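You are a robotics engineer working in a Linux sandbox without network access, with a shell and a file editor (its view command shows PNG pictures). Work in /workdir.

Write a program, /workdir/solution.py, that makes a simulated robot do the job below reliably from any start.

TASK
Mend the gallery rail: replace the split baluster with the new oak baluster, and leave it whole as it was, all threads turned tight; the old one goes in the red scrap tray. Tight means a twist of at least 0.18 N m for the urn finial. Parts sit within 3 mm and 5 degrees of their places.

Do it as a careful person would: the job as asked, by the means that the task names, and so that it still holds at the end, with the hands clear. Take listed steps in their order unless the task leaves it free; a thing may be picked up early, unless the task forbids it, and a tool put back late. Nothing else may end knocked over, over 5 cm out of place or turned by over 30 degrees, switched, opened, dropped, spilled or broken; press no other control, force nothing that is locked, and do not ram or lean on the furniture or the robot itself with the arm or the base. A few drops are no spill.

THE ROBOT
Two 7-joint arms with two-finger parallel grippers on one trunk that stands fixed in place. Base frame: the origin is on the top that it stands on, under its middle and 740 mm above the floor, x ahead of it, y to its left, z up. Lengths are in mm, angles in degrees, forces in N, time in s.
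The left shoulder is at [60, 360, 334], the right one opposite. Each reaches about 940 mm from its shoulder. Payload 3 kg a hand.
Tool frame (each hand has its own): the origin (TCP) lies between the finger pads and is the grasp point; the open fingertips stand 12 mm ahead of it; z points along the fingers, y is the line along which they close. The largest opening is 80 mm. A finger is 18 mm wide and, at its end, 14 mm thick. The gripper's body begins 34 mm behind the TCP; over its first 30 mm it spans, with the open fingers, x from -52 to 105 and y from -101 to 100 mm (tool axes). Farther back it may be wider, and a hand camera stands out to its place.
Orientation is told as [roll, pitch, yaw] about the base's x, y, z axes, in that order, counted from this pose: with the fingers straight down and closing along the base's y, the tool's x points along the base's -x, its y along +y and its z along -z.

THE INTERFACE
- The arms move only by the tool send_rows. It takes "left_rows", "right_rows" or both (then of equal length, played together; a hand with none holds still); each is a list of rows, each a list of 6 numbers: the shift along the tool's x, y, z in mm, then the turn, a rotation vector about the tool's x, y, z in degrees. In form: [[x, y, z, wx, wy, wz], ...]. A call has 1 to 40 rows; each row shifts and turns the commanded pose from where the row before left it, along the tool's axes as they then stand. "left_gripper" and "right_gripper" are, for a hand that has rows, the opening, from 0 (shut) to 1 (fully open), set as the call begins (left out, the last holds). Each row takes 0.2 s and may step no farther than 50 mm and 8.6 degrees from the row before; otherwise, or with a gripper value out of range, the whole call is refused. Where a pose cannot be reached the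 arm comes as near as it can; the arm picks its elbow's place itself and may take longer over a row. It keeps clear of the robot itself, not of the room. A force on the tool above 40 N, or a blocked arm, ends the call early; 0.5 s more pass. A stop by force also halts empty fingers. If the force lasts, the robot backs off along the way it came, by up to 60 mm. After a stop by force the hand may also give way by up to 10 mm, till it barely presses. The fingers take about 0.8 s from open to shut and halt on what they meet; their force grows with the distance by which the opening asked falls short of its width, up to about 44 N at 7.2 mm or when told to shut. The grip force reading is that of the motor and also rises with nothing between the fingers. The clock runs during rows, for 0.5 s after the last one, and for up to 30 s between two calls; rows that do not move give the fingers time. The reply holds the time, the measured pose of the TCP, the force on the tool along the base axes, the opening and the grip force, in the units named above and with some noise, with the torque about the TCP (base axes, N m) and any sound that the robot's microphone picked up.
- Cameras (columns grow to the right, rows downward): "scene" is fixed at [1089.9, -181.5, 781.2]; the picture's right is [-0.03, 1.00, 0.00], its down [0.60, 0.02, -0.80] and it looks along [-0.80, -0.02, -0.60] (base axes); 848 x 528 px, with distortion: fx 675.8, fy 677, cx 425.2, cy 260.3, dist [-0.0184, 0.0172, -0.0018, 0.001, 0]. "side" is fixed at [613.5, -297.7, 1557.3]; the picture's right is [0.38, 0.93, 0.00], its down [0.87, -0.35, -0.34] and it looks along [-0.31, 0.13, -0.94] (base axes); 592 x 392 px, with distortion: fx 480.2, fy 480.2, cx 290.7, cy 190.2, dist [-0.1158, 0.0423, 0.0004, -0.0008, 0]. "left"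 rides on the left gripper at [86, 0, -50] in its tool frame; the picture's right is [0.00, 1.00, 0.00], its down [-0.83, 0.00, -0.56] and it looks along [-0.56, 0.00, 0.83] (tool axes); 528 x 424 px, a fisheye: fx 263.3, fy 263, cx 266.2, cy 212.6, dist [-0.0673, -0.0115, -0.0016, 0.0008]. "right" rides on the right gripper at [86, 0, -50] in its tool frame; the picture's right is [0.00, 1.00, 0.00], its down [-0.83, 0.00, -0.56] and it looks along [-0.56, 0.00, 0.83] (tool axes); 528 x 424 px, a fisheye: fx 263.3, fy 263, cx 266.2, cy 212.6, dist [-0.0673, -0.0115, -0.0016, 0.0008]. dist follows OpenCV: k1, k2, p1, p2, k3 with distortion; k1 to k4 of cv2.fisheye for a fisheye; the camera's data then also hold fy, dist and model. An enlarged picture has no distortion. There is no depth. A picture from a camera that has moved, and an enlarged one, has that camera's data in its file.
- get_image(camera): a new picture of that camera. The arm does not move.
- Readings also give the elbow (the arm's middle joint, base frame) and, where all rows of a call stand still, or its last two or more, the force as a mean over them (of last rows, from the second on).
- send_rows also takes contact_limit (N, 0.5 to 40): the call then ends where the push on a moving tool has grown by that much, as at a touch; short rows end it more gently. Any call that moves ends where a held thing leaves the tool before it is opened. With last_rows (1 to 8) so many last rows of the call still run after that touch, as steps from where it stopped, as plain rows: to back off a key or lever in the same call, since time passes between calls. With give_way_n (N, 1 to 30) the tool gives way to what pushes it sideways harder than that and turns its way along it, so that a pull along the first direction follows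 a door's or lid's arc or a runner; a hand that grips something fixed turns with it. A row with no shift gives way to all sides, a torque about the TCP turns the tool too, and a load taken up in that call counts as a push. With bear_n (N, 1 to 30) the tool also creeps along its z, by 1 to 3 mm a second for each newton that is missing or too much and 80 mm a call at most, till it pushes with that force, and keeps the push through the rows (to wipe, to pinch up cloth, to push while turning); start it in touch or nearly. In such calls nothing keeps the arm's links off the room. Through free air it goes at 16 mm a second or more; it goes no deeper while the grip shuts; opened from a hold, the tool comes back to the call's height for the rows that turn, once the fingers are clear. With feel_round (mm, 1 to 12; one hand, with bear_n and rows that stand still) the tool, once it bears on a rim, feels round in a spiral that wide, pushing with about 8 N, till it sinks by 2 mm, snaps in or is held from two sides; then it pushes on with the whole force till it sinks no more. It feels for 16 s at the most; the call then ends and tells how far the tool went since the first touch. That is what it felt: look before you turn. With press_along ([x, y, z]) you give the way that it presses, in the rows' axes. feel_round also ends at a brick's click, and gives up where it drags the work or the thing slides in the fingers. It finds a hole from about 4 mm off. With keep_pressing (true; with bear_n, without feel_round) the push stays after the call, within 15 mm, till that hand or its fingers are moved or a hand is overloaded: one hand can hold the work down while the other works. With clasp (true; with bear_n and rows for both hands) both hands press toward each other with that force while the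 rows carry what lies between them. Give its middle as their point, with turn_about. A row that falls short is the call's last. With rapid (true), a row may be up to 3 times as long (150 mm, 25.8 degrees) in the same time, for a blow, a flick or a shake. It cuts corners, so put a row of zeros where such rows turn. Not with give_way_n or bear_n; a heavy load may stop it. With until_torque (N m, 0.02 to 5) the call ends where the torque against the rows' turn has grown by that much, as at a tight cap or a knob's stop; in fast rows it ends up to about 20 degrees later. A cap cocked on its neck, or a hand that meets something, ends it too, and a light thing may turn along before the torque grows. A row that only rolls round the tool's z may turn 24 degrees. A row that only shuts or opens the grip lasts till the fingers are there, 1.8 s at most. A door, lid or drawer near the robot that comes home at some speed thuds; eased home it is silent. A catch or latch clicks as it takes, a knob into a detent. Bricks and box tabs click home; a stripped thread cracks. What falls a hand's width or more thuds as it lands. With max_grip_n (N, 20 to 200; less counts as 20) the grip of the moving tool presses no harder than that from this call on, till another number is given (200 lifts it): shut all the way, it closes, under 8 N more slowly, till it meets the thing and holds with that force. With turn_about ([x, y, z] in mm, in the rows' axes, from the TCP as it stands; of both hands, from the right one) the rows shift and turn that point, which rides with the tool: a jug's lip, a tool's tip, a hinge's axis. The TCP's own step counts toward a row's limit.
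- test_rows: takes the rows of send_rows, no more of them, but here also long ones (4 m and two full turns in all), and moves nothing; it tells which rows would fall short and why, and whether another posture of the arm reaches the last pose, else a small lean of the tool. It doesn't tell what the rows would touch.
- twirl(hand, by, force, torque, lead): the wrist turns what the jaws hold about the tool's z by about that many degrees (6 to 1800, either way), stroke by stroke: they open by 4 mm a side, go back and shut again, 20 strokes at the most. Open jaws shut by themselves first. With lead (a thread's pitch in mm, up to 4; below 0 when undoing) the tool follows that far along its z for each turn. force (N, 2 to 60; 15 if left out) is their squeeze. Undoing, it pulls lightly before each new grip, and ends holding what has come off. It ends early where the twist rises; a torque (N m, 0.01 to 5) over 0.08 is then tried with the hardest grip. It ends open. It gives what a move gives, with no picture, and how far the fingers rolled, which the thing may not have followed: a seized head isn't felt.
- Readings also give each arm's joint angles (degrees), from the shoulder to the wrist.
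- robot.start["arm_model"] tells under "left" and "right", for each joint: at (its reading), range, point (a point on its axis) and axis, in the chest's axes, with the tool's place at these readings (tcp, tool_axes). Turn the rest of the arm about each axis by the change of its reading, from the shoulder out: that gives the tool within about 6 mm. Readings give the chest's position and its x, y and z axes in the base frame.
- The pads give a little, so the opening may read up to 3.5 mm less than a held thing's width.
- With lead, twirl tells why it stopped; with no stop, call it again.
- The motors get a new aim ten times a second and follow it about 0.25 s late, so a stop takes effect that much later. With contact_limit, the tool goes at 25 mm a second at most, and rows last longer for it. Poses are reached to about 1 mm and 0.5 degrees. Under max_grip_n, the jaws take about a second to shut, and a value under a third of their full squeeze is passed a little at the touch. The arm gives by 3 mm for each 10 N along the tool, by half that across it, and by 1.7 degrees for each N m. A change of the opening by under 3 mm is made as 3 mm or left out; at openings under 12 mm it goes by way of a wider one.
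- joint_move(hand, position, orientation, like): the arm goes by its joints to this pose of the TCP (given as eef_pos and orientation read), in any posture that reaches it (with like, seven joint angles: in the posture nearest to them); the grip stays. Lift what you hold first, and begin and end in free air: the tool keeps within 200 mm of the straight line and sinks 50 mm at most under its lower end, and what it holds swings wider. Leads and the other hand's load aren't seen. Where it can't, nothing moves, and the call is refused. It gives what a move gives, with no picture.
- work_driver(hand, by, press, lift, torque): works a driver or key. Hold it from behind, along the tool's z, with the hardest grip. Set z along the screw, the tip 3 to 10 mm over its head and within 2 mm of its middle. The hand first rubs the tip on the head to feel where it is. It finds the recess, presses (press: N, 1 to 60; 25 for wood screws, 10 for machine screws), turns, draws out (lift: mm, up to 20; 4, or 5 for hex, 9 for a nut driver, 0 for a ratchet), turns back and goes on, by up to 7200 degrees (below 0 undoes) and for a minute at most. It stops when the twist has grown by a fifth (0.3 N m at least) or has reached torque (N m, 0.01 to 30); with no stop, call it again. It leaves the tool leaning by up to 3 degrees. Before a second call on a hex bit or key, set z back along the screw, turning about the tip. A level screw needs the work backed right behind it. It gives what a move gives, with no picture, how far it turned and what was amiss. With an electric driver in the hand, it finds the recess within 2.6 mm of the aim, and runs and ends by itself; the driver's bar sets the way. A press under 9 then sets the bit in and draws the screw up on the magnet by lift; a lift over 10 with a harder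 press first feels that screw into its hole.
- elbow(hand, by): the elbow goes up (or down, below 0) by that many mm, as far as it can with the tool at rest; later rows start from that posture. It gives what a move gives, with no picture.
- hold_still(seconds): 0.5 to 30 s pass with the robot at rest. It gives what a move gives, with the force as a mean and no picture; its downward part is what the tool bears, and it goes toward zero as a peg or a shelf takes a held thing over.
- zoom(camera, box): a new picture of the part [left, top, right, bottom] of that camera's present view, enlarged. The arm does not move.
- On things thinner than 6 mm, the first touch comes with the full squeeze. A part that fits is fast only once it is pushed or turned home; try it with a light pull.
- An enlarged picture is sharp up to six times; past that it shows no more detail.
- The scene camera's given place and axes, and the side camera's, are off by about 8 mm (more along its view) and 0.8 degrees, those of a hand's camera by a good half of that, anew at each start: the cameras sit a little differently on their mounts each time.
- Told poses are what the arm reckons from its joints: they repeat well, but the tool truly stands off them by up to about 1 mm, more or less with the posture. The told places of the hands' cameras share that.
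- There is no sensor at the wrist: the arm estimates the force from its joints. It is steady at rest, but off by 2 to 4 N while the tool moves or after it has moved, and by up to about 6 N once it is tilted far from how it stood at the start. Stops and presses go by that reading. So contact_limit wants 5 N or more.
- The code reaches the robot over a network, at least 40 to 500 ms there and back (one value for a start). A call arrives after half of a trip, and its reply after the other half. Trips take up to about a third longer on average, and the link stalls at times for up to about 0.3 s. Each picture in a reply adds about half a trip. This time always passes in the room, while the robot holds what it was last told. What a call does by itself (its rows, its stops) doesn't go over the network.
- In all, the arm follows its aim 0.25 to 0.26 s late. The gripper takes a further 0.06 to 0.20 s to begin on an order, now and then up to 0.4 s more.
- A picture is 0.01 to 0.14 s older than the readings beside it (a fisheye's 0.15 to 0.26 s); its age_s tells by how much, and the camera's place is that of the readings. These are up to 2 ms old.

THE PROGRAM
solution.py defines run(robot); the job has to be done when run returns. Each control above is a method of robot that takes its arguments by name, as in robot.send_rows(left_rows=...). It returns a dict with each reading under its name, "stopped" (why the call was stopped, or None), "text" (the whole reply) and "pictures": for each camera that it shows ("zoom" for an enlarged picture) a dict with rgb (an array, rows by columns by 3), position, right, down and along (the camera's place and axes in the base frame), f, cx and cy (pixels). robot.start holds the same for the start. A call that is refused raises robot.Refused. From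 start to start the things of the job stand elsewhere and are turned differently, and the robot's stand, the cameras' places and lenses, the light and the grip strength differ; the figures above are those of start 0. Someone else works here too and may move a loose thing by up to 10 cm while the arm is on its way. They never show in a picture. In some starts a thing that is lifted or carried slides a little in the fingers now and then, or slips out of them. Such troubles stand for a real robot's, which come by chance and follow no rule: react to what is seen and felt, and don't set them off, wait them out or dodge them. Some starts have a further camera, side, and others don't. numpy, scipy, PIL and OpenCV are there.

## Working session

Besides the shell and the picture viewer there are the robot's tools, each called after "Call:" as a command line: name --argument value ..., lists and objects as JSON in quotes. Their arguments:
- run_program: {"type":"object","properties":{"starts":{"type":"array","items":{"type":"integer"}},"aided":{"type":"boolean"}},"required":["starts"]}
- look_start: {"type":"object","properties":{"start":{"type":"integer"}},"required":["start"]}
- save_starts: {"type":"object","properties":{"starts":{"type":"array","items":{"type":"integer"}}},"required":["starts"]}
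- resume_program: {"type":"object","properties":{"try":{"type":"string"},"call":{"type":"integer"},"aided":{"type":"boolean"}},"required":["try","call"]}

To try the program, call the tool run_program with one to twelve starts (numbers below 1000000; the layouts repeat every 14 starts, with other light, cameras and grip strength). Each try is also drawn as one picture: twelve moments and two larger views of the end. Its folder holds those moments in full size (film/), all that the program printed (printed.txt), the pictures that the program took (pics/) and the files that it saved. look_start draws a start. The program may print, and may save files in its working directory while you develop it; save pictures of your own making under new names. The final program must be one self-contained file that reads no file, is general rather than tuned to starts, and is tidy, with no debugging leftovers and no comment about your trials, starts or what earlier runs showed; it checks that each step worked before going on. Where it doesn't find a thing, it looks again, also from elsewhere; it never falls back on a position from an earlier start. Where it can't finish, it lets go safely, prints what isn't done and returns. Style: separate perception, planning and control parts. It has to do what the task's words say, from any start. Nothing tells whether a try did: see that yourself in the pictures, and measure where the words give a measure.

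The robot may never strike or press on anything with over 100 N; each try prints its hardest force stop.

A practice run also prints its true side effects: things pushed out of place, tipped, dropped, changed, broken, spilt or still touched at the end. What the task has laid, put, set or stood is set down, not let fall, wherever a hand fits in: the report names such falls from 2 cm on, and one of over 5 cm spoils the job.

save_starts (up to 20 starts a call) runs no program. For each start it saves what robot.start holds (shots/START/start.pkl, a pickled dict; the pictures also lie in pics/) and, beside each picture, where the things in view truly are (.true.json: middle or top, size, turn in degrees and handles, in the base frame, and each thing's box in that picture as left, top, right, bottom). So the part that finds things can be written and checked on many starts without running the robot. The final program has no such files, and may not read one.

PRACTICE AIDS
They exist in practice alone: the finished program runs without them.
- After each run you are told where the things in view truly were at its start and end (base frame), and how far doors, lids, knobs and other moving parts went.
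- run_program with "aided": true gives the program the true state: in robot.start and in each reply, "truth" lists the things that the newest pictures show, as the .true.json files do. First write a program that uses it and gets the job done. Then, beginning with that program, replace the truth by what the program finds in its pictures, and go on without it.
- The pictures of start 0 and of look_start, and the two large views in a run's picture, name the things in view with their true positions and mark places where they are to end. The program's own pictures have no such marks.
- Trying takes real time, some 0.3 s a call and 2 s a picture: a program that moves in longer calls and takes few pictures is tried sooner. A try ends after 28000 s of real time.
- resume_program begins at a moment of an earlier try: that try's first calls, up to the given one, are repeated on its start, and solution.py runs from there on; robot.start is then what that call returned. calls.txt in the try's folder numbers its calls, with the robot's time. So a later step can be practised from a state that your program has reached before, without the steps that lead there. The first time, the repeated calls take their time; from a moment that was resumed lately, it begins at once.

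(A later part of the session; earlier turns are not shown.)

```bash
cd /workdir; cat src/40_control.py src/25_scene.py
```

```text
# =============================================================================
# Control
# =============================================================================

STILL = [0.0] * 6
WIGGLE = np.array([1.5, 1.5, -2.0, 0.5, 0.5, 1.2])


class Link:
    """Passes calls to the robot and keeps its newest readings."""

    def __init__(self, robot):
        self.robot = robot
        self.readings = dict(robot.start)
        self.hands = {name: Hand(self, name) for name in HANDS}

    def call(self, control, **arguments):
        try:
            reply = getattr(self.robot, control)(**arguments)
        except self.robot.Refused as refusal:
            raise NoWay(f"{control} was refused: {refusal}")
        self.readings.update(reply)
        for hand in self.hands.values():
            hand.arm.q = hand.read("joint angles")
        return reply


class Hand:
    """One arm with its gripper and camera.

    aim: the pose that it has been told to take; way_back: poses that lead from there into free air
    """

    def __init__(self, link, name):
        self.link, self.name = link, name
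        start = link.readings
        picture = start["pictures"][name]
        self.mount = Mount(View(picture, Mount()).tool[:3, 3] - self.read("eef_pos"))
        self.calibrated = False
        self.first_view = View(picture, self.mount)
        self.arm = Arm(name, start["arm_model"][name], pose(start["chest position"], np.transpose(start["chest axes"])))
        self.aim = self.pose
        self.at_rest = True
        self.opening = FULL_OPENING
        self.way_back = []

    def read(self, what):
        return np.array(self.link.readings[f"{self.name}_{what}"], float)

    @property
    def pose(self):
        axes = Rotation.from_euler("xyz", self.read("orientation"), degrees=True).as_matrix()
        return pose(self.read("eef_pos"), axes @ FINGERS_DOWN)

    @property
    def width(self):
        return float(self.read("gripper_width"))

    def error(self):
        """From where the tool is to where it should be, in its own axes."""
        return untwist(inverse(self.pose) @ self.aim)

    def send(self, rows, **options):
        """Plays rows. Tells whether they ended early at the touch that was asked for."""
        rows = np.round(rows, 4).tolist()
        self.at_rest = not np.any(rows[-1])
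        for first in range(0, len(rows), 40):
            stopped = self.link.call("send_rows", **{f"{self.name}_rows": rows[first:first + 40]}, **options)["stopped"]
            if stopped:
                self.aim = self.pose
                if "asked" not in stopped:
                    raise Trouble(f"the {self.name} hand was stopped: {stopped}")
                return True
        return False

    def line(self, target, step=25.0, swing=6.0, trim=0.0, via=(), **options):
        """Goes straight to a pose, taking out that share of the present error. Tells whether a touch ended it."""
        way = [self.aim]
        for corner in (*via, target):
            way += interpolate(way[-1], corner, step, swing)
        rows = [untwist(inverse(a) @ b) for a, b in zip(way, way[1:])]
        rows[0] += trim * np.clip(self.error(), -2, 2)
        if self.send(rows, **options):
            return True
        self.aim = target
        error = self.error()
        if np.linalg.norm(error[:3]) > 12 or np.linalg.norm(error[3:]) > 5:
            self.aim = self.pose
            self.arm.refused = np.r_[self.arm.refused, self.arm.solve(target, self.arm.q)[0]]
            raise NoWay(f"the {self.name} arm fell short")
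        return False

    def glide(self, target, limit=9):
        """Goes straight to a pose where nothing should be in the way."""
        if self.line(target, step=5, contact_limit=limit):
            raise Trouble(f"something is in the way of the {self.name} hand")

    def lower(self, target):
        """Goes slowly down to a pose or to a touch; tells whether it touched. A stop well short is tried again."""
        touched = self.line(target, step=2, contact_limit=6)
        if touched and self.pose[2, 3] - target[2, 3] > 5.5:
            self.aim = raised(target, self.pose[2, 3] - target[2, 3])
            self.send([STILL])
            touched = self.line(target, step=1, contact_limit=7)
        return touched

    def back_out(self):
        if self.way_back and angle_between(self.aim[:3, 0], self.way_back[0][:3, 0]) > 10:
            self.roll_to(pose(self.aim[:3, 3], self.way_back[0][:3, :3]))
        while self.way_back:
            self.glide(self.way_back[0], 15)
            del self.way_back[0]

    def roll(self, angle, opening=None, rise=0.0):
        """Rolls round the fingers' axis, having set them to an opening first, if one is given."""
        count = int(abs(angle) / 20) + 1
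        rows = [[0, 0, 0, 0, 0, angle / count]] * count + [[0, 0, -rise, 0, 0, 0]] * bool(rise)
        if opening is None:
            self.send(rows)
        else:
            self.send([STILL] + rows, **{f"{self.name}_gripper": opening / FULL_OPENING})
        self.aim = backed(self.aim @ turn(Z, angle), rise)

    def room_to_roll(self, angle, ahead=0.0):
        """How much of a roll the arm can make with some to spare, from that far ahead along the fingers."""
        step = np.copysign(4.0, angle)
        rows = [[0, 0, float(ahead), 0, 0, 0]] + [[0, 0, 0, 0, 0, float(step)]] * min(int(angle / step) + 2, 39)
        short = re.search(r"row (\d+)", self.link.call("test_rows", **{f"{self.name}_rows": rows})["text"])
        return step * np.clip(int(short[1]) - 3, 0, angle / step) if short else angle

    def roll_to(self, target):
        """Rolls round the fingers' axis to the target's side, then goes to it."""
        self.roll(heading(self.aim[:3, :3].T @ target[:3, 0]))
        self.line(target, trim=0.6)

    def settle(self, points, tolerance=0.3, tries=12):
        """Shakes off the joints' friction till these points of the tool stand over where they should."""
        for attempt in range(tries):
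            miss = (apply(self.pose, points) - apply(self.aim, points))[:, :2]
            if np.linalg.norm(miss, axis=1).max() < tolerance + 0.04 * attempt:
                break
            self.send([WIGGLE, untwist(inverse(twist(WIGGLE))) + 0.5 * np.clip(self.error(), -2, 2), STILL])

    def follow(self, postures):
        """Moves through postures, in steps short enough to keep to the planned way."""
        for goal in postures:
            ends = self.arm.tool_at([self.arm.q, goal])[:, :3, 3]
            count = int(max(np.abs(goal - self.arm.q)[:6].max() / 45, abs(goal - self.arm.q)[6] / 90,
                            np.linalg.norm(ends[1] - ends[0]) / 200)) + 1
            for q in np.linspace(self.arm.q, goal, count + 1)[1:]:
                self.step_to(q)

    def step_to(self, q):
        """Goes to a posture by the joints or, where the robot will not, by rows along the same way."""
        *via, T = self.arm.tool_at(np.linspace(self.arm.q, q, 7)[1:])
        angles = Rotation.from_matrix(T[:3, :3] @ FINGERS_DOWN).as_euler("xyz", degrees=True)
        try:
            stopped = self.link.call("joint_move", hand=self.name, position=T[:3, 3].tolist(),
                                     orientation=angles.tolist(), like=q.tolist())["stopped"]
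            self.aim, self.at_rest = self.pose if stopped else T, False
        except NoWay:
            stopped = self.line(T, step=10, swing=3, via=via, contact_limit=15) and "it met something"
        if stopped:
            raise Trouble(f"the {self.name} arm was stopped: {stopped}")

    def open(self, width):
        self.opening = width
        if abs(width - self.width) > 2:
            self.send([STILL], **{f"{self.name}_gripper": min(width / FULL_OPENING, 1.0)})

    def close(self, force=200):
        self.send([STILL, STILL], max_grip_n=force, **{f"{self.name}_gripper": 0.0})

    def grips(self, part):
        return -4 < self.width - width_held(part, inverse(part.offset)) < 2.5 and self.read("grip_force") > 5

    def twirl(self, angle, torque):
        """One stroke down a thread, which leaves the fingers open. Tells whether the twist rose to the torque."""
        reply = self.link.call("twirl", hand=self.name, by=float(angle), lead=THREAD_PITCH, force=40, torque=torque)
        self.aim, self.at_rest, ending = self.pose, True, reply["stopped"] or ""
        if "no room" in ending:
            self.close()
            snug = self.line(self.aim @ turn(Z, angle), swing=5, until_torque=torque)
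            self.open(self.opening)
            return snug
        if ending and "twist" not in ending:
            raise Trouble(f"the {self.name} hand was stopped: {ending}")
        return bool(ending)

    def twist_felt(self):
        """The torque against a forward roll."""
        return -self.read("moment") @ self.pose[:3, 2]

    def cover(self):
        boxes = hand_boxes(self.width)
        return solid(Boxes(*(a[[0, -4, -3, -2, -1]] for a in (boxes.centre, boxes.axes, boxes.half))), 0.8)

    def picture(self, control, **arguments):
        if not self.at_rest:
            self.send([STILL])
        picture, = self.link.call(control, camera=self.name, **arguments)["pictures"].values()
        return View(picture, self.mount, self.cover())

    def look(self):
        return self.picture("get_image")

    def close_ups(self, shape, others, margin):
        """Enlarged pictures of where the shape is expected."""
        expected = copy(self.first_view)
        expected.tool, expected.cover = self.pose, self.cover()
        return [self.picture("zoom", box=box) for box in zoom_boxes(expected, shape, others, margin)]


class Body:
    """Both arms, moved on planned ways. While one works, the other rests."""

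    def __init__(self, hands, scene):
        self.hands, self.scene = hands, scene
        self.planner = Planner({name: hand.arm for name, hand in hands.items()}, scene)

    def held(self, hand):
        return next((part for part in self.scene.parts if part.base is hand), None)

    def other(self, hand):
        return next(other for other in self.hands.values() if other is not hand)

    def load(self, hand):
        part = self.held(hand)
        return part.kind.boxes.at(part.offset) if part else Boxes()

    def travel(self, hand, q, **options):
        hand.follow(self.planner.route(hand.arm, hand.arm.q, q, hand.width, self.load(hand), **options))

    def rest(self, hand):
        q = self.planner.rest_posture(hand.arm)
        if np.abs(q - hand.arm.q).max() > 8:
            self.travel(hand, q)

    def visit(self, hand, poses, **options):
        """Goes to the first of these poses that it can reach; tells whether there was one."""
        for T in poses:
            for reach in self.planner.reaches(hand.arm, [T], hand.width, margin=TRAVEL_MARGIN, load=self.load(hand))[:1]:
                self.rest(self.other(hand))
                with suppress(NoWay):
                    self.travel(hand, reach.postures[0], **options)
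                    return True
        return False


# =============================================================================
# Perception: what is known of the scene
# =============================================================================

CLUTTER_HEIGHT, LOW_CLUTTER_HEIGHT = 280.0, 170.0


def boxes_over(mask, height, strip=10):
    """Boxes on the table that cover a mask, strip by strip."""
    spans = []
    for column in range(0, mask.shape[1] - strip, strip):
        for rows, in ndimage.find_objects(ndimage.label(mask[:, column:column + strip].any(1))[0]):
            columns = column + np.flatnonzero(mask[rows, column:column + strip].any(0))
            low, high = GRID[rows.start, columns[0]], GRID[rows.stop - 1, columns[-1]]
            spans.append((low[0], high[0], low[1], high[1], 0, height))
    return Boxes.spanning(*spans)


class Scene:
    """The parts of the job, the table, and whatever else stands on it."""

    def __init__(self, feet):
        self.table = Table(feet)
        self.clutter = Boxes.spanning((-500, 950, -800, 800, 0, CLUTTER_HEIGHT))
        self.frame = Part("gallery base", FRAME_KIND)
        self.balusters = [Part("baluster", BALUSTER_KIND, flat_pose(x, 0, BALUSTER_SEAT)) for x in MORTISES]
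        self.sub_rail = Part("sub rail", SUB_RAIL_KIND, flat_pose(0, 0, POST_TOP))
        self.top_rail = Part("top rail", TOP_RAIL_KIND, flat_pose(0, 0, TOP_RAIL_SEAT))
        self.finials = [Part("finial", FINIAL_KIND, flat_pose(x, 0, FINIAL_SEAT)) for x in STUDS]
        self.new = Part("new baluster", BALUSTER_KIND)
        self.tray = Part("scrap tray", TRAY_KIND)
        self.split = None
        self.parts = [self.frame, *self.balusters, self.sub_rail, self.top_rail, *self.finials, self.new, self.tray]
        for part in self.parts:
            if part.seat is not None:
                part.put(part.seat, self.frame)

    def seated(self):
        return [part for part in self.parts if part.base is self.frame]

    def loose(self):
        return [part for part in self.parts if part.base is None and part.offset is not None]

    def standing(self, skip=()):
        """The parts with a known place, apart from those in a hand."""
        seated = self.seated() if self.frame.offset is not None else []
        return [part for part in self.loose() + seated if part not in skip]

    def lying_on(self, part):
        """What has to come off before this part can be taken."""
        if part.base is not self.frame:
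            return []
        return [other for other in self.seated() if other.seat[2, 3] > part.seat[2, 3]]

    def in_tray(self, baluster):
        """Whether both its ends lie inside the tray and under its rim."""
        ends = apply(inverse(self.tray.pose) @ baluster.pose, [Z * 0, Z * 142])
        return baluster.base is None and (np.abs(ends) < [90, 60, 28]).all()

    def assembly(self, skip=()):
        """The frame with all that sits in it, as one shape."""
        return sum((part.kind.shape.at(part.offset) for part in self.seated() if part not in skip), FRAME)

    def screens(self, skip=()):
        """The parts as obstacles to the view. The tray is open, so it hides nothing."""
        return sum((part.kind.shape.blank().at(part.pose) for part in self.standing(skip) if part is not self.tray),
                   Shape())

    def boxes(self, skip=()):
        return sum((part.kind.boxes.at(part.pose) for part in self.standing(skip)), Boxes())

    def obstacles(self, skip=()):
        return self.boxes(skip) + self.clutter

    def footprint(self, parts):
        """Distance of each grid cell from these parts, seen from above."""
        mask = np.zeros(GRID.shape[:2], np.uint8)
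        for part in parts:
            boxes = part.kind.boxes.at(part.pose)
            corners = boxes.centre[:, None] + (boxes.half[:, None] * CORNERS) @ boxes.axes.transpose(0, 2, 1)
            cells = np.rint((corners.reshape(-1, 3) - GRID[0, 0])[:, 1::-1] / CELL).astype(np.int32)
            cv2.fillConvexPoly(mask, cv2.convexHull(cells), 1)
        return ndimage.distance_transform_edt(mask == 0) * CELL if mask.any() else np.full(mask.shape, 1000.0)

    def mark_clutter(self):
        """Takes every patch of the table that is neither bare nor explained for an obstacle.

        The assembly card leans away from the gallery, so it is low on that side.
        """
        table, near_parts = self.table, self.footprint(self.standing())
        near_robot = (table.from_feet < 150) | (np.linalg.norm(GRID, axis=-1) < 100)
        unknown = ~table.bare & (table.inside > 10) & (near_parts > 70) & ~near_robot
        unknown, low = ndimage.binary_opening(unknown, iterations=3), self.footprint([self.frame]) < 130
        table.bare |= (near_parts < 30) & (table.inside > 0) & ~near_robot
        self.clutter = boxes_over(unknown & low, LOW_CLUTTER_HEIGHT) + boxes_over(unknown & ~low, CLUTTER_HEIGHT)

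    def nearest_work(self, foot):
        """The end of the gallery that lies nearest to an arm's foot."""
        if self.frame.offset is None:
            return X * 250
        ends = apply(self.frame.pose, [X * x for x in STUDS])
        return ends[np.argmin(np.linalg.norm(ends - foot, axis=1))]

    def within_room(self, points):
        """Not negative where a hand is over the table or high in front of the robot."""
        x, y, z = points.T
        high = np.minimum.reduce([z - 350, x, 720 - x, 520 - np.abs(y)])
        return np.maximum(self.table.depth(points) + 100, high)
```

```bash
cd /workdir; sed -n 95,303p src/30_arm.py; cat src/35_plan.py
```

```text
        tcp, z = tool[:, :3, 3], tool[:, :3, 2]
        cover = [(S - Z * 305 - X * 75, 85), (S - Z * 305, 88), (S - Z * 230, 65), (S - Z * 170, 58),
                 (S - Z * 115 - a2 * 15, 58), (S - Z * 60 - a2 * 40, 58), (S - a2 * 72, 58), (S, 60),
                 (S + a2 * 72, 58), (S + upper * 60 + a2 * 40, 58), (S + upper * 115 + a2 * 15, 58),
                 (S + upper * 170, 58), (S + upper * 225, 58), ((S + upper * 225 + E) / 2 - a4 * 25, 58),
                 (E - a4 * 52, 57), (E, 57), (E + a4 * 52, 57), ((E + W - fore * 300) / 2 + a4 * 20, 58),
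                 (W - fore * 285, 58), (W - fore * 230, 58), (W - fore * 175 + a6 * 45, 45),
                 (W - fore * 130 + a6 * 75, 36), (W - fore * 85 + a6 * 85, 36), (W - fore * 40 + a6 * 80, 42),
                 (W + a6 * 75, 50), (W + a6 * 15, 52), ((W + tcp - z * 207) / 2, 52)]
        cover += [(tcp - z * back, 48) for back in (270, 240, 205, 170, 135)]
        return np.stack([c for c, _ in cover], 1), np.array([r for _, r in cover], float), tool

    def hull(self, q):
        """Spheres round the whole arm and its hand in one posture."""
        centres, radii, tool = self.spheres(q)
        hand = [(0, y, -72) for y in (-75, -25, 25, 75)] + [(80, 0, -60), (0, -35, -10), (0, 35, -10)]
        return np.r_[centres[0], apply(tool[0], hand)], np.r_[radii, [56] * 4, [38] * 3]

    def rest_posture(self, towards):
        """Hand high, the shoulder square to a point and the upper arm leaning away from it."""
        bearing = np.clip(heading(towards - self.foot), -125, 125)
        return np.array([bearing * self.axes[0, 2], -28, 0, 62, 0, 110, -45.0])


Reach = namedtuple("Reach", "postures score")
LINK_MARGIN = 14.0
TRAVEL_MARGIN = 25.0
JOINT_MARGIN = 2.5


class Planner:
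    """Finds postures and ways that keep clear of the robot and of what stands on the table."""

    def __init__(self, arms, scene):
        self.arms, self.scene = arms, scene
        self.random = np.random.default_rng(0)

    def other(self, arm):
        return next(a for a in self.arms.values() if a is not arm)

    def rest_posture(self, arm):
        return arm.rest_posture(self.scene.nearest_work(arm.foot))

    def hand_gap(self, poses, boxes, skip=()):
        """Free room between boxes that ride on the tool and the things on the table."""
        return boxes.gap(np.asarray(poses), self.scene.obstacles(skip))

    def gaps(self, arm, q, boxes, skip=(), other_rests=False):
        """Free room round the links, and round the hand, in each posture. It counts less near a refused one."""
        centres, radii, tool = arm.spheres(q)
        other = self.other(arm)
        fixed, fixed_radii = (np.concatenate(pair) for pair in zip(
            MAST, other.hull(self.rest_posture(other) if other_rests else other.q)))
        moving, r = centres[:, FIXED_SPHERES:], radii[FIXED_SPHERES:]
        trunk, trunk_radii = centres[:, :TRUNK_SPHERES], radii[:TRUNK_SPHERES]
        wrist, wrist_radii = centres[:, WRIST_SPHERES:], radii[WRIST_SPHERES:]
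        square = (moving ** 2).sum(-1)[..., None] + (fixed ** 2).sum(-1) - 2 * moving @ fixed.T
        link = np.minimum.reduce([
            (np.sqrt(np.maximum(square, 0)) - r[:, None] - fixed_radii).min((1, 2)),
            (np.linalg.norm(wrist[:, :, None] - trunk[:, None], axis=-1)
             - wrist_radii[:, None] - trunk_radii).min((1, 2)),
            (wrist[..., 2] - wrist_radii).min(1)])
        if len(arm.refused):
            alike = np.abs((tool[:, None] - arm.tool_at(arm.refused)) * [80, 80, 80, 1]).max((2, 3)) < 25
            link -= 7 * (alike.sum(1) + (np.abs(np.atleast_2d(q)[:, None] - arm.refused)[..., :6].max(2) < 10).sum(1))
        solids = self.scene.obstacles(skip)
        if len(solids.half):
            link = np.minimum(link, (solids.distance(wrist[:, 2:]) - wrist_radii[2:, None]).min((1, 2)))
        near = np.concatenate([centres[:, :WRIST_SPHERES], np.broadcast_to(fixed, (len(tool),) + fixed.shape)], 1)
        near = (near - tool[:, None, :3, 3]) @ tool[:, :3, :3]
        room = boxes.distance(near) - np.r_[radii[:WRIST_SPHERES], fixed_radii][:, None]
        return np.minimum(link, room.min((1, 2))), boxes.gap(tool, solids)

    def reaches(self, arm, path, opening, skip=(), margin=4.0, near=None, load=Boxes(), loaded_from=0, spare=0.0):
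        """Runs of postures along a path that the tool follows on straight lines, the best first.

        The load is in the hand from that pose of the path on. The links keep that much spare room.
        """
        boxes = hand_boxes(opening)
        if boxes.lowest(np.array(path)).min() < 0.5 or not arm.may_reach(path):
            return []
        legs = [[path[0]]] + [interpolate(a, b, 45, 15) for a, b in zip(path, path[1:])]
        steps, marks = np.concatenate(legs), np.cumsum([len(leg) for leg in legs]) - 1
        hand_room = self.hand_gap(steps, boxes, skip).min()
        if hand_room < margin or self.scene.within_room(steps[:, :3, 3]).min() < 0:
            return []
        near = arm.q if near is None else near
        track = self.tracks(arm, steps, near)
        if not len(track):
            return []
        room = self.least_room(arm, track, boxes, skip)
        if len(load.half):
            room = np.minimum(room, self.least_room(arm, track[:, marks[loaded_from]:], load, skip))
        elbow = arm.chain(track[:, -1])[0][:, 3, 2]
        score = (np.interp(room, [LINK_MARGIN, 26, 45], [-2, -0.4, 0]) + np.minimum(arm.slack(track).min(1), 15) / 15
                 + min(hand_room, 20) / 20 + np.minimum(elbow, 600) / 200 - np.abs(track[:, 0] - near).mean(1) / 150 - 5)
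        return [Reach(track[i, marks], score[i]) for i in np.argsort(-score)
                if room[i] >= max(margin, LINK_MARGIN + spare) and elbow[i] > 400 + 2 * spare]

    def tracks(self, arm, steps, near):
        """Runs of postures that follow the steps by least motion, each from another start."""
        seeds = self.random.uniform([-60, -70, -90, 60, -120, 0, -200], [60, 70, 90, 170, 120, 150, 110], (60, 7))
        seeds[:, 0] += heading(steps[0][:3, 3] - arm.foot) * arm.axes[0, 2]
        q, reached = arm.solve(steps[0], np.r_[[near], np.clip(seeds, arm.low, arm.high)], 25)
        track = q[reached][:, None]
        for T in steps[1:]:
            if len(track):
                q, reached = arm.solve(T, track[:, -1], 8)
                reached &= np.abs(q - track[:, -1]).max(1) < 30
                track = np.concatenate([track, q[:, None]], 1)[reached]
        return track[(arm.slack(track) > JOINT_MARGIN).all(1)]

    def least_room(self, arm, tracks, boxes, skip):
        return self.gaps(arm, tracks.reshape(-1, 7), boxes, skip, True)[0].reshape(len(tracks), -1).min(1)

    def roll_ranges(self, arm, postures, opening, skip):
        """How far the tool can roll, backwards and forwards, from each of several postures at one pose."""
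        T, boxes, ends = arm.tool_at(postures[0])[0], hand_boxes(opening), np.zeros((len(postures), 2))
        for side, step in enumerate((-6, 6)):
            q, index, roll = np.array(postures), np.arange(len(postures)), 0
            while len(q) and abs(roll) < 150:
                roll += step
                q, reached = arm.solve(T @ turn(Z, roll), q, 6)
                link, hand = self.gaps(arm, q, boxes, skip, True)
                going = reached & (arm.slack(q) > 2 * JOINT_MARGIN) & (link > LINK_MARGIN) & (hand > 4)
                q, index = q[going], index[going]
                ends[index, side] = roll
        return ends

    def route(self, arm, start, goal, opening, load=Boxes(), skip=(), other_rests=False, attempts=2500):
        """Postures between which the arm can move straight by its joints, the last being the goal.

        A load stays low, over the table and about as upright as at the ends.
        """
        boxes = hand_boxes(opening) + load

        def measures(q):
            link, hand = self.gaps(arm, q, boxes, skip, other_rests)
            points, _, tool = arm.chain(q)
            rows = [link, hand, boxes.lowest(tool), points[:, 3, 2], self.scene.within_room(tool[:, :3, 3])]
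            if len(load.half):
                rows += [self.scene.table.depth(tool[:, :3, 3]), -tool[:, 2, 2] * 100, -tool[:, 2, 3]]
            return np.transpose(rows)

        ends = measures(np.array([start, goal])).min(0)
        wanted = np.array([TRAVEL_MARGIN, TRAVEL_MARGIN, 70, 450, 0, 40, 85, -380][:len(ends)])
        least = np.minimum(wanted, ends - np.array([1, 1, 5, 30, 20, 10, 12, 40][:len(ends)]))

        def free(a, b, ease=0):
            count = int(np.abs(b - a).max() / 2) + 2
            return (measures(np.linspace(a, b, count)) >= least - ease).all()

        if free(start, goal):
            return [goal]
        known = ([start, *trail[::sense], goal] for trail in reversed(arm.trails) for sense in (1, -1))
        way = (next((way for way in known if all(free(a, b, 5) for a, b in zip(way, way[1:]))), None)
               or self.search(arm, start, goal, free, len(load.half) > 0, attempts))
        for _ in range(40):
            i, j = np.sort(self.random.choice(len(way) - 1, 2, replace=len(way) < 3))
            a, b = (way[k] + self.random.uniform() * (way[k + 1] - way[k]) for k in (i, j))
            if i < j and free(a, b):
                way = way[:i + 1] + [a, b] + way[j + 1:]
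        short = [way[0]]
        while len(way) > 1:
            way = way[next((j for j in range(len(way) - 1, 1, -1) if free(way[0], way[j])), 1):]
            short.append(way[0])
        arm.trails.append(short)
        return short[1:]

    def carrying(self, arm, q, like):
        """A posture near q that holds a load low, and tilted as in the posture like."""
        T, model = arm.tool_at([q, like])
        axes = rotation(Z * (heading(T[:3, 1]) - heading(model[:3, 1]))) @ model[:3, :3]
        return arm.solve(pose((*T[:2, 3], self.random.uniform(150, 350)), axes), q, 10)[0][0]

    def search(self, arm, start, goal, free, loaded, attempts):
        """Grows a tree of free moves from each end until the two meet."""
        trees = [([start], [None]), ([goal], [None])]

        def grow(tree, target):
            nodes, parents = tree
            index = int(np.argmin(np.linalg.norm(np.array(nodes) - target, axis=1)))
            for _ in range(8):
                gap = np.linalg.norm(target - nodes[index])
                step = nodes[index] + (target - nodes[index]) * min(1, 20 / max(gap, 1e-9))
                if not free(nodes[index], step):
                    break
                nodes.append(step)
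                parents.append(index)
                index = len(nodes) - 1
                if gap <= 20:
                    return index, True
            return index, False

        def branch(tree, index):
            return [] if index is None else branch(tree, tree[1][index]) + [tree[0][index]]

        for attempt in range(attempts):
            this, that = trees[attempt % 2], trees[1 - attempt % 2]
            middle = start + (goal - start) * self.random.uniform()
            target = np.clip(middle + self.random.normal(0, 15 + attempt / 25, 7), arm.low + 2, arm.high - 2)
            if loaded:
                target = self.carrying(arm, target, (start, goal)[attempt % 2])
            tip, _ = grow(this, target)
            joint, met = grow(that, this[0][tip])
            if met:
                way = branch(this, tip) + branch(that, joint)[-2::-1]
                return way[::-1] if attempt % 2 else way
        raise NoWay("no free way for the arm")


# =============================================================================
# Planning: views, grasps and places to park
# =============================================================================

APPROACH = 45.0         # the last straight stretch to a grasp
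CARRY_HEIGHT = 80.0     # above all that lies loose
FINIAL_GRIP = 30.0
FINGER_ROOM = 42.0
HAND_ROOM = {"top rail": 120, "sub rail": 120, "baluster": 160, "tray": 160}   # from the middle, for a tall neighbour
LEAST_STROKE, LONGEST_STROKE = 24, 150


def viewing_pose(target, bearing, distance, lean=0.0):
    """A tool pose whose camera looks down at the target along a bearing, leaning further from the vertical by lean."""
    T = tool_down((0, 0, 0), bearing) @ turn(Y, -lean)
    sight = rotation(Y * -25) @ Z
    return shifted(T, target - apply(T, CAMERA_ON_TOOL[:3, 3] + sight * distance))


def backed(T, distance):
    return T @ pose(-Z * distance)


def raised(T, height):
    return shifted(T, Z * height)


def all_round(T, step):
    return [turn(Z, angle) @ T for angle in range(0, 360, step)]


def leaning_grasp(height, lean, short=0.0, camera_to_foot=True):
    """On an upright part's axis at that height, the fingers leaning from it and stopping short of it."""
    return backed(pose(Z * height, rotation(Y * -lean)) @ turn(X, 180) @ turn(Z, 180 * camera_to_foot), short)


# grasps: tool poses in the part's axes, for taking it off the frame and putting it on;
# spare_grasps: further ones, for moving it about on the table; symmetry: the turn about its z that leaves it the same;
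# width: what the fingers hold; play: how much wider they open; look: where the tool stands to see it, from the grasp;
# pins: its points that have to meet the frame; entry: how high over its seat they meet it
Handling = namedtuple("Handling", "grasps spare_grasps symmetry width play look pins entry")
RAIL_GRASPS = all_round(tool_down(Z * 15.5, 0) @ turn(Y, 12), 180)
RAIL_LOOK, RAIL_PINS = pose((70, 0, -150)), [X * x for x in STUDS]
SPARE_RAIL_GRASPS = [T for lean in (-20, 25, 40) for T in all_round(tool_down(Z * 16, 0) @ turn(Y, lean), 180)]
END_TO_END = [leaning_grasp(28, 90, 4) @ turn(Z, side) @ turn(Y, lean) for side in (-90, 90) for lean in (0, 25, 45)]
HANDLING = {
    "finial": Handling(all_round(tool_down(Z * FINIAL_GRIP, 0), 30),
                       [T for lean, side in ((36, True), (62, False)) for T in all_round(leaning_grasp(30, lean, 7, side), 45)]
                       + [leaning_grasp(30, lean, 7, side) for lean, side in (
                           (65, True), (90, True), (90, False), (115, False), (135, False))] + END_TO_END,
                       30, 34, 22, pose(-Z * 70), [Z * 0], STUD_TOP - FINIAL_SEAT),
    "top rail": Handling(RAIL_GRASPS, SPARE_RAIL_GRASPS,
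                         180, 51, 23, RAIL_LOOK, RAIL_PINS, STUD_TOP - TOP_RAIL_SEAT),
    "sub rail": Handling(RAIL_GRASPS + all_round(tool_down(Z * 14, 0), 180), SPARE_RAIL_GRASPS,
                         180, 40, 24, RAIL_LOOK, RAIL_PINS, STUD_TOP - POST_TOP),
    "baluster": Handling([T for lean in (55, 48) for T in all_round(leaning_grasp(123, lean, 8), 90)],
                         [T for height in (123, 20, 54) for lean, side in ((55, True), (90, True), (90, False), (125, False))
                          for T in all_round(leaning_grasp(height, lean, 7, side), 90)],
                         90, 22, 9, pose(-Z * 90), [Z * 0], BASE_TOP - BALUSTER_SEAT),
}


def handling(part):
    return HANDLING[part.kind.name]


def width_held(part, grasp):
    end_to_end = abs(grasp[2, 1]) > 0.7
    return 2 * part.kind.boxes.half[0, 2] if end_to_end else handling(part).width


def opening_for(part, grasp):
    return width_held(part, grasp) + handling(part).play


def is_rail(part):
    return part.kind is TOP_RAIL_KIND or part.kind is SUB_RAIL_KIND


def turns_of(part, T, least_step=0):
    """The poses that look the same as T."""
    return [T @ spin for spin in all_round(pose(), max(handling(part).symmetry, least_step))]


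def way_in(part, T):
    """From where the part is looked at to its grasp T."""
    return [T @ handling(part).look, backed(T, APPROACH), T]


def way_out(part, T, on_frame):
    """From the grasp T into free air."""
    if not on_frame:
        return [raised(T, CARRY_HEIGHT)]
    if part.kind is BALUSTER_KIND:
        return [raised(T, 26), shifted(T, Z * 62 - unit(T[:3, 2] * [1, 1, 0]) * 70)]
    return [raised(T, handling(part).entry + 30)]


def parking_gap(part, other):
    """Room to leave between two parts on the table, so that the fingers get at either."""
    return 60 if any(thing.kind is BALUSTER_KIND for thing in (part, other)) else FINGER_ROOM


Goal = namedtuple("Goal", "places merit")   # the places of a goal differ only in how the part is turned
Access = namedtuple("Access", "place postures score rolls")
Transfer = namedtuple("Transfer", "arm grasp pick drop")


class Dispatcher:
    """Chooses the arm, the grasp and the goal for moving a part."""

    def __init__(self, planner):
        self.planner, self.scene = planner, planner.scene

    def seat(self, part):
        """A rail goes back the way round that it was, if it can."""
        return [Goal([Place(T, self.scene.frame)], -5.0 * (is_rail(part) and T[0, 0] < 0))
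                for T in turns_of(part, part.seat)]

    def scrap_places(self):
        return [Goal([Place(T, self.scene.tray) for T in turns_of(self.scene.split, spot @ resting.pose)], merit)
                for y, yaw, merit in ((0, 0, 0), (15, 0, -0.5), (-15, 0, -0.5), (0, 18, -1), (0, -18, -1))
                for spot in [flat_pose(0, y, TRAY_FLOOR, yaw)] for resting in BALUSTER_KIND.restings]

    def parking(self, part):
        """Places where a part can wait. The best for the sub rail is on the top rail."""
        scene, below = self.scene, self.scene.top_rail
        room = np.minimum(room_inside(scene.table.bare) - 12, scene.table.inside - 22)
        for other in scene.standing([part]):
            if other.base is not scene.frame:
                room = np.minimum(room, scene.footprint([other]) - parking_gap(part, other))
                if part.kind is FINIAL_KIND:
                    room = np.minimum(room, np.linalg.norm(GRID - other.middle, axis=-1) - HAND_ROOM.get(other.kind.name, 0))
        goals = []
        for rank, (size, restings) in enumerate(resting_sizes(part.kind).items()):
            goals += [Goal([Place(T) for resting in restings for T in turns_of(part, spot @ resting, 60)], merit - 10 * rank)
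                      for spot, merit in self.spots(room, *size[:2], part.middle)]
        if part is scene.sub_rail and below.base is None and not below.lost and np.allclose(below.pose[2], [0, 0, 1, 0], atol=1):
            goals.append(Goal([Place(T, below) for T in turns_of(part, pose(Z * (FINIAL_SEAT - TOP_RAIL_SEAT)))], 8))
        return goals

    def spots(self, room, length, width, origin, count=30):
        """Different flat poses at which a rectangle has room, each with its merit, the best first."""
        centres = GRID[::2, ::2][room[::2, ::2] > width / 2]
        yaws = np.arange(0, 180, 5 if length > width else 180)
        points = np.array(list(product(np.linspace(-length, length, 13) / 2, (-width / 2, 0, width / 2), [0])))
        spare = np.transpose([on_grid(room, centres[:, None] + apply(turn(Z, yaw), points)).min(1) for yaw in yaws])
        merit = (np.minimum(spare, 50) / 50 + np.minimum(self.scene.table.depth(centres), 200)[:, None] / 200
                 + (np.minimum(centres[:, 0], 200) / 200 - np.linalg.norm((centres - origin)[:, :2], axis=1) / 400)[:, None])
        merit[spare < 0] = -np.inf
        found = []
        while len(found) < count and np.isfinite(merit).any():
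            i, j = np.unravel_index(np.argmax(merit), merit.shape)
            found.append((flat_pose(*centres[i], yaws[j]), merit[i, j]))
            alike = np.abs((yaws - yaws[j] + 90) % 180 - 90) < 20
            merit[np.ix_(np.linalg.norm(centres - centres[i], axis=1) < 55, alike)] = -np.inf
        return found

    def parking_with_room_left(self, part):
        """The same, but for a finial first the places that keep room for the rails."""
        scene, roomy = self.scene, []
        if part.kind is FINIAL_KIND and scene.top_rail.base is scene.frame:
            with suppress(Trouble):
                stand_in = Part(scene.top_rail.name, TOP_RAIL_KIND)
                stand_in.put(self.transfer(scene.top_rail, self.parking(scene.top_rail)).drop.place.pose)
                scene.parts.append(stand_in)
                roomy = self.parking(part)
                scene.parts.pop()
        return [Goal(places, merit + 5) for places, merit in roomy] + self.parking(part)

    def stopovers(self, part, goals):
        """Parking places for a part that cannot go to its goal at once, first those from where it can."""
        onward = [(arm, grasp) for arm in self.planner.arms.values() for grasp in handling(part).grasps
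                  if self.drops(arm, part, grasp, goals, None, 1)]
        found = []
        for places, merit in self.parking(part):
            usable = len(found) < 8 and [place for place in places
                                         if any(self.access(arm, part, place, grasp) for arm, grasp in onward)]
            found += [Goal(usable, merit + 20)] if usable else []
        return found + [Goal(places, merit + self.planner.random.uniform(0, 3)) for places, merit in self.parking(part)]

    def access(self, arm, part, place, grasp, near=None):
        """How the arm gets to a part at a place and away with it, or None.

        A parking place has to leave some room to spare, and a thread room to roll.
        """
        T, on_frame = place.pose @ grasp, place.base is self.scene.frame
        skip, opening = [part] + self.scene.lying_on(part), opening_for(part, grasp)
        reaches = self.planner.reaches(arm, way_in(part, T) + way_out(part, T, on_frame), opening, skip, 2.5, near,
                                       part.kind.boxes.at(inverse(grasp)), 2, 10 * (place is not part and not place.base))
        found = [Access(place, postures, score, (0, 0)) for postures, score in reaches]
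        if found and on_frame and part.kind is FINIAL_KIND:
            found = found[::len(found) // 12 + 1]
            ranges = self.planner.roll_ranges(arm, [access.postures[2] for access in found], opening, skip)
            found = [access._replace(score=access.score + 1.5 * np.log(min(np.ptp(rolls), LONGEST_STROKE) / 60), rolls=rolls)
                     for access, rolls in zip(found, ranges) if np.ptp(rolls) >= LEAST_STROKE and rolls[1] >= LEAST_STROKE / 2]
        return max(found, key=lambda access: access.score, default=None)

    def picks(self, part, grasps):
        """Arms and grasps that get at a part where it is, the best first."""
        found = [(arm, grasp, self.access(arm, part, part, grasp)) for arm in self.planner.arms.values() for grasp in grasps]
        return sorted((pick for pick in found if pick[2]), key=lambda pick: -pick[2].score)

    def drops(self, arm, part, grasp, goals, near, enough=5):
        """Ways to bring a part that is held by this grasp to one of the goals, the best first.

        A rail is awkward to swing round, so that counts against a place.
        """
        found = []
        for places, merit in sorted(goals, key=lambda goal: -goal.merit):
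            ways = []
            for access in filter(None, (self.access(arm, part, place, grasp, near) for place in places)):
                swing = is_rail(part) * angle_between(access.place.pose[:3, 0], part.pose[:3, 0])
                ways.append(access._replace(score=access.score + merit - swing / 60))
            found += sorted(ways, key=lambda access: -access.score)[:1]
            if len(found) == enough:
                break
        return sorted(found, key=lambda access: -access.score)

    def transfer(self, part, goals):
        """The best way to take a part up and to bring it to one of the goals."""
        grasps, options = handling(part).grasps, []
        if self.scene.frame not in [part.base] + [goal.places[0].base for goal in goals]:
            grasps = grasps + handling(part).spare_grasps
        for arm, grasp, pick in self.picks(part, grasps):
            if part.kind is not FINIAL_KIND or sum(option.arm is arm for option in options) < 4:
                options += [Transfer(arm, grasp, pick, drop)
                            for drop in self.drops(arm, part, grasp, goals, pick.postures[-1])]
        options.sort(key=lambda option: -option.pick.score - option.drop.score)
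        for attempts, option in product((400, 2000), options[:8]):
            with suppress(NoWay):
                self.planner.route(option.arm, option.pick.postures[-1], option.drop.postures[-1],
                                   width_held(part, option.grasp), part.kind.boxes.at(inverse(option.grasp)),
                                   [part] + self.scene.lying_on(part), True, attempts)
                return option
        raise Trouble(f"no way to move the {part.name}")
```

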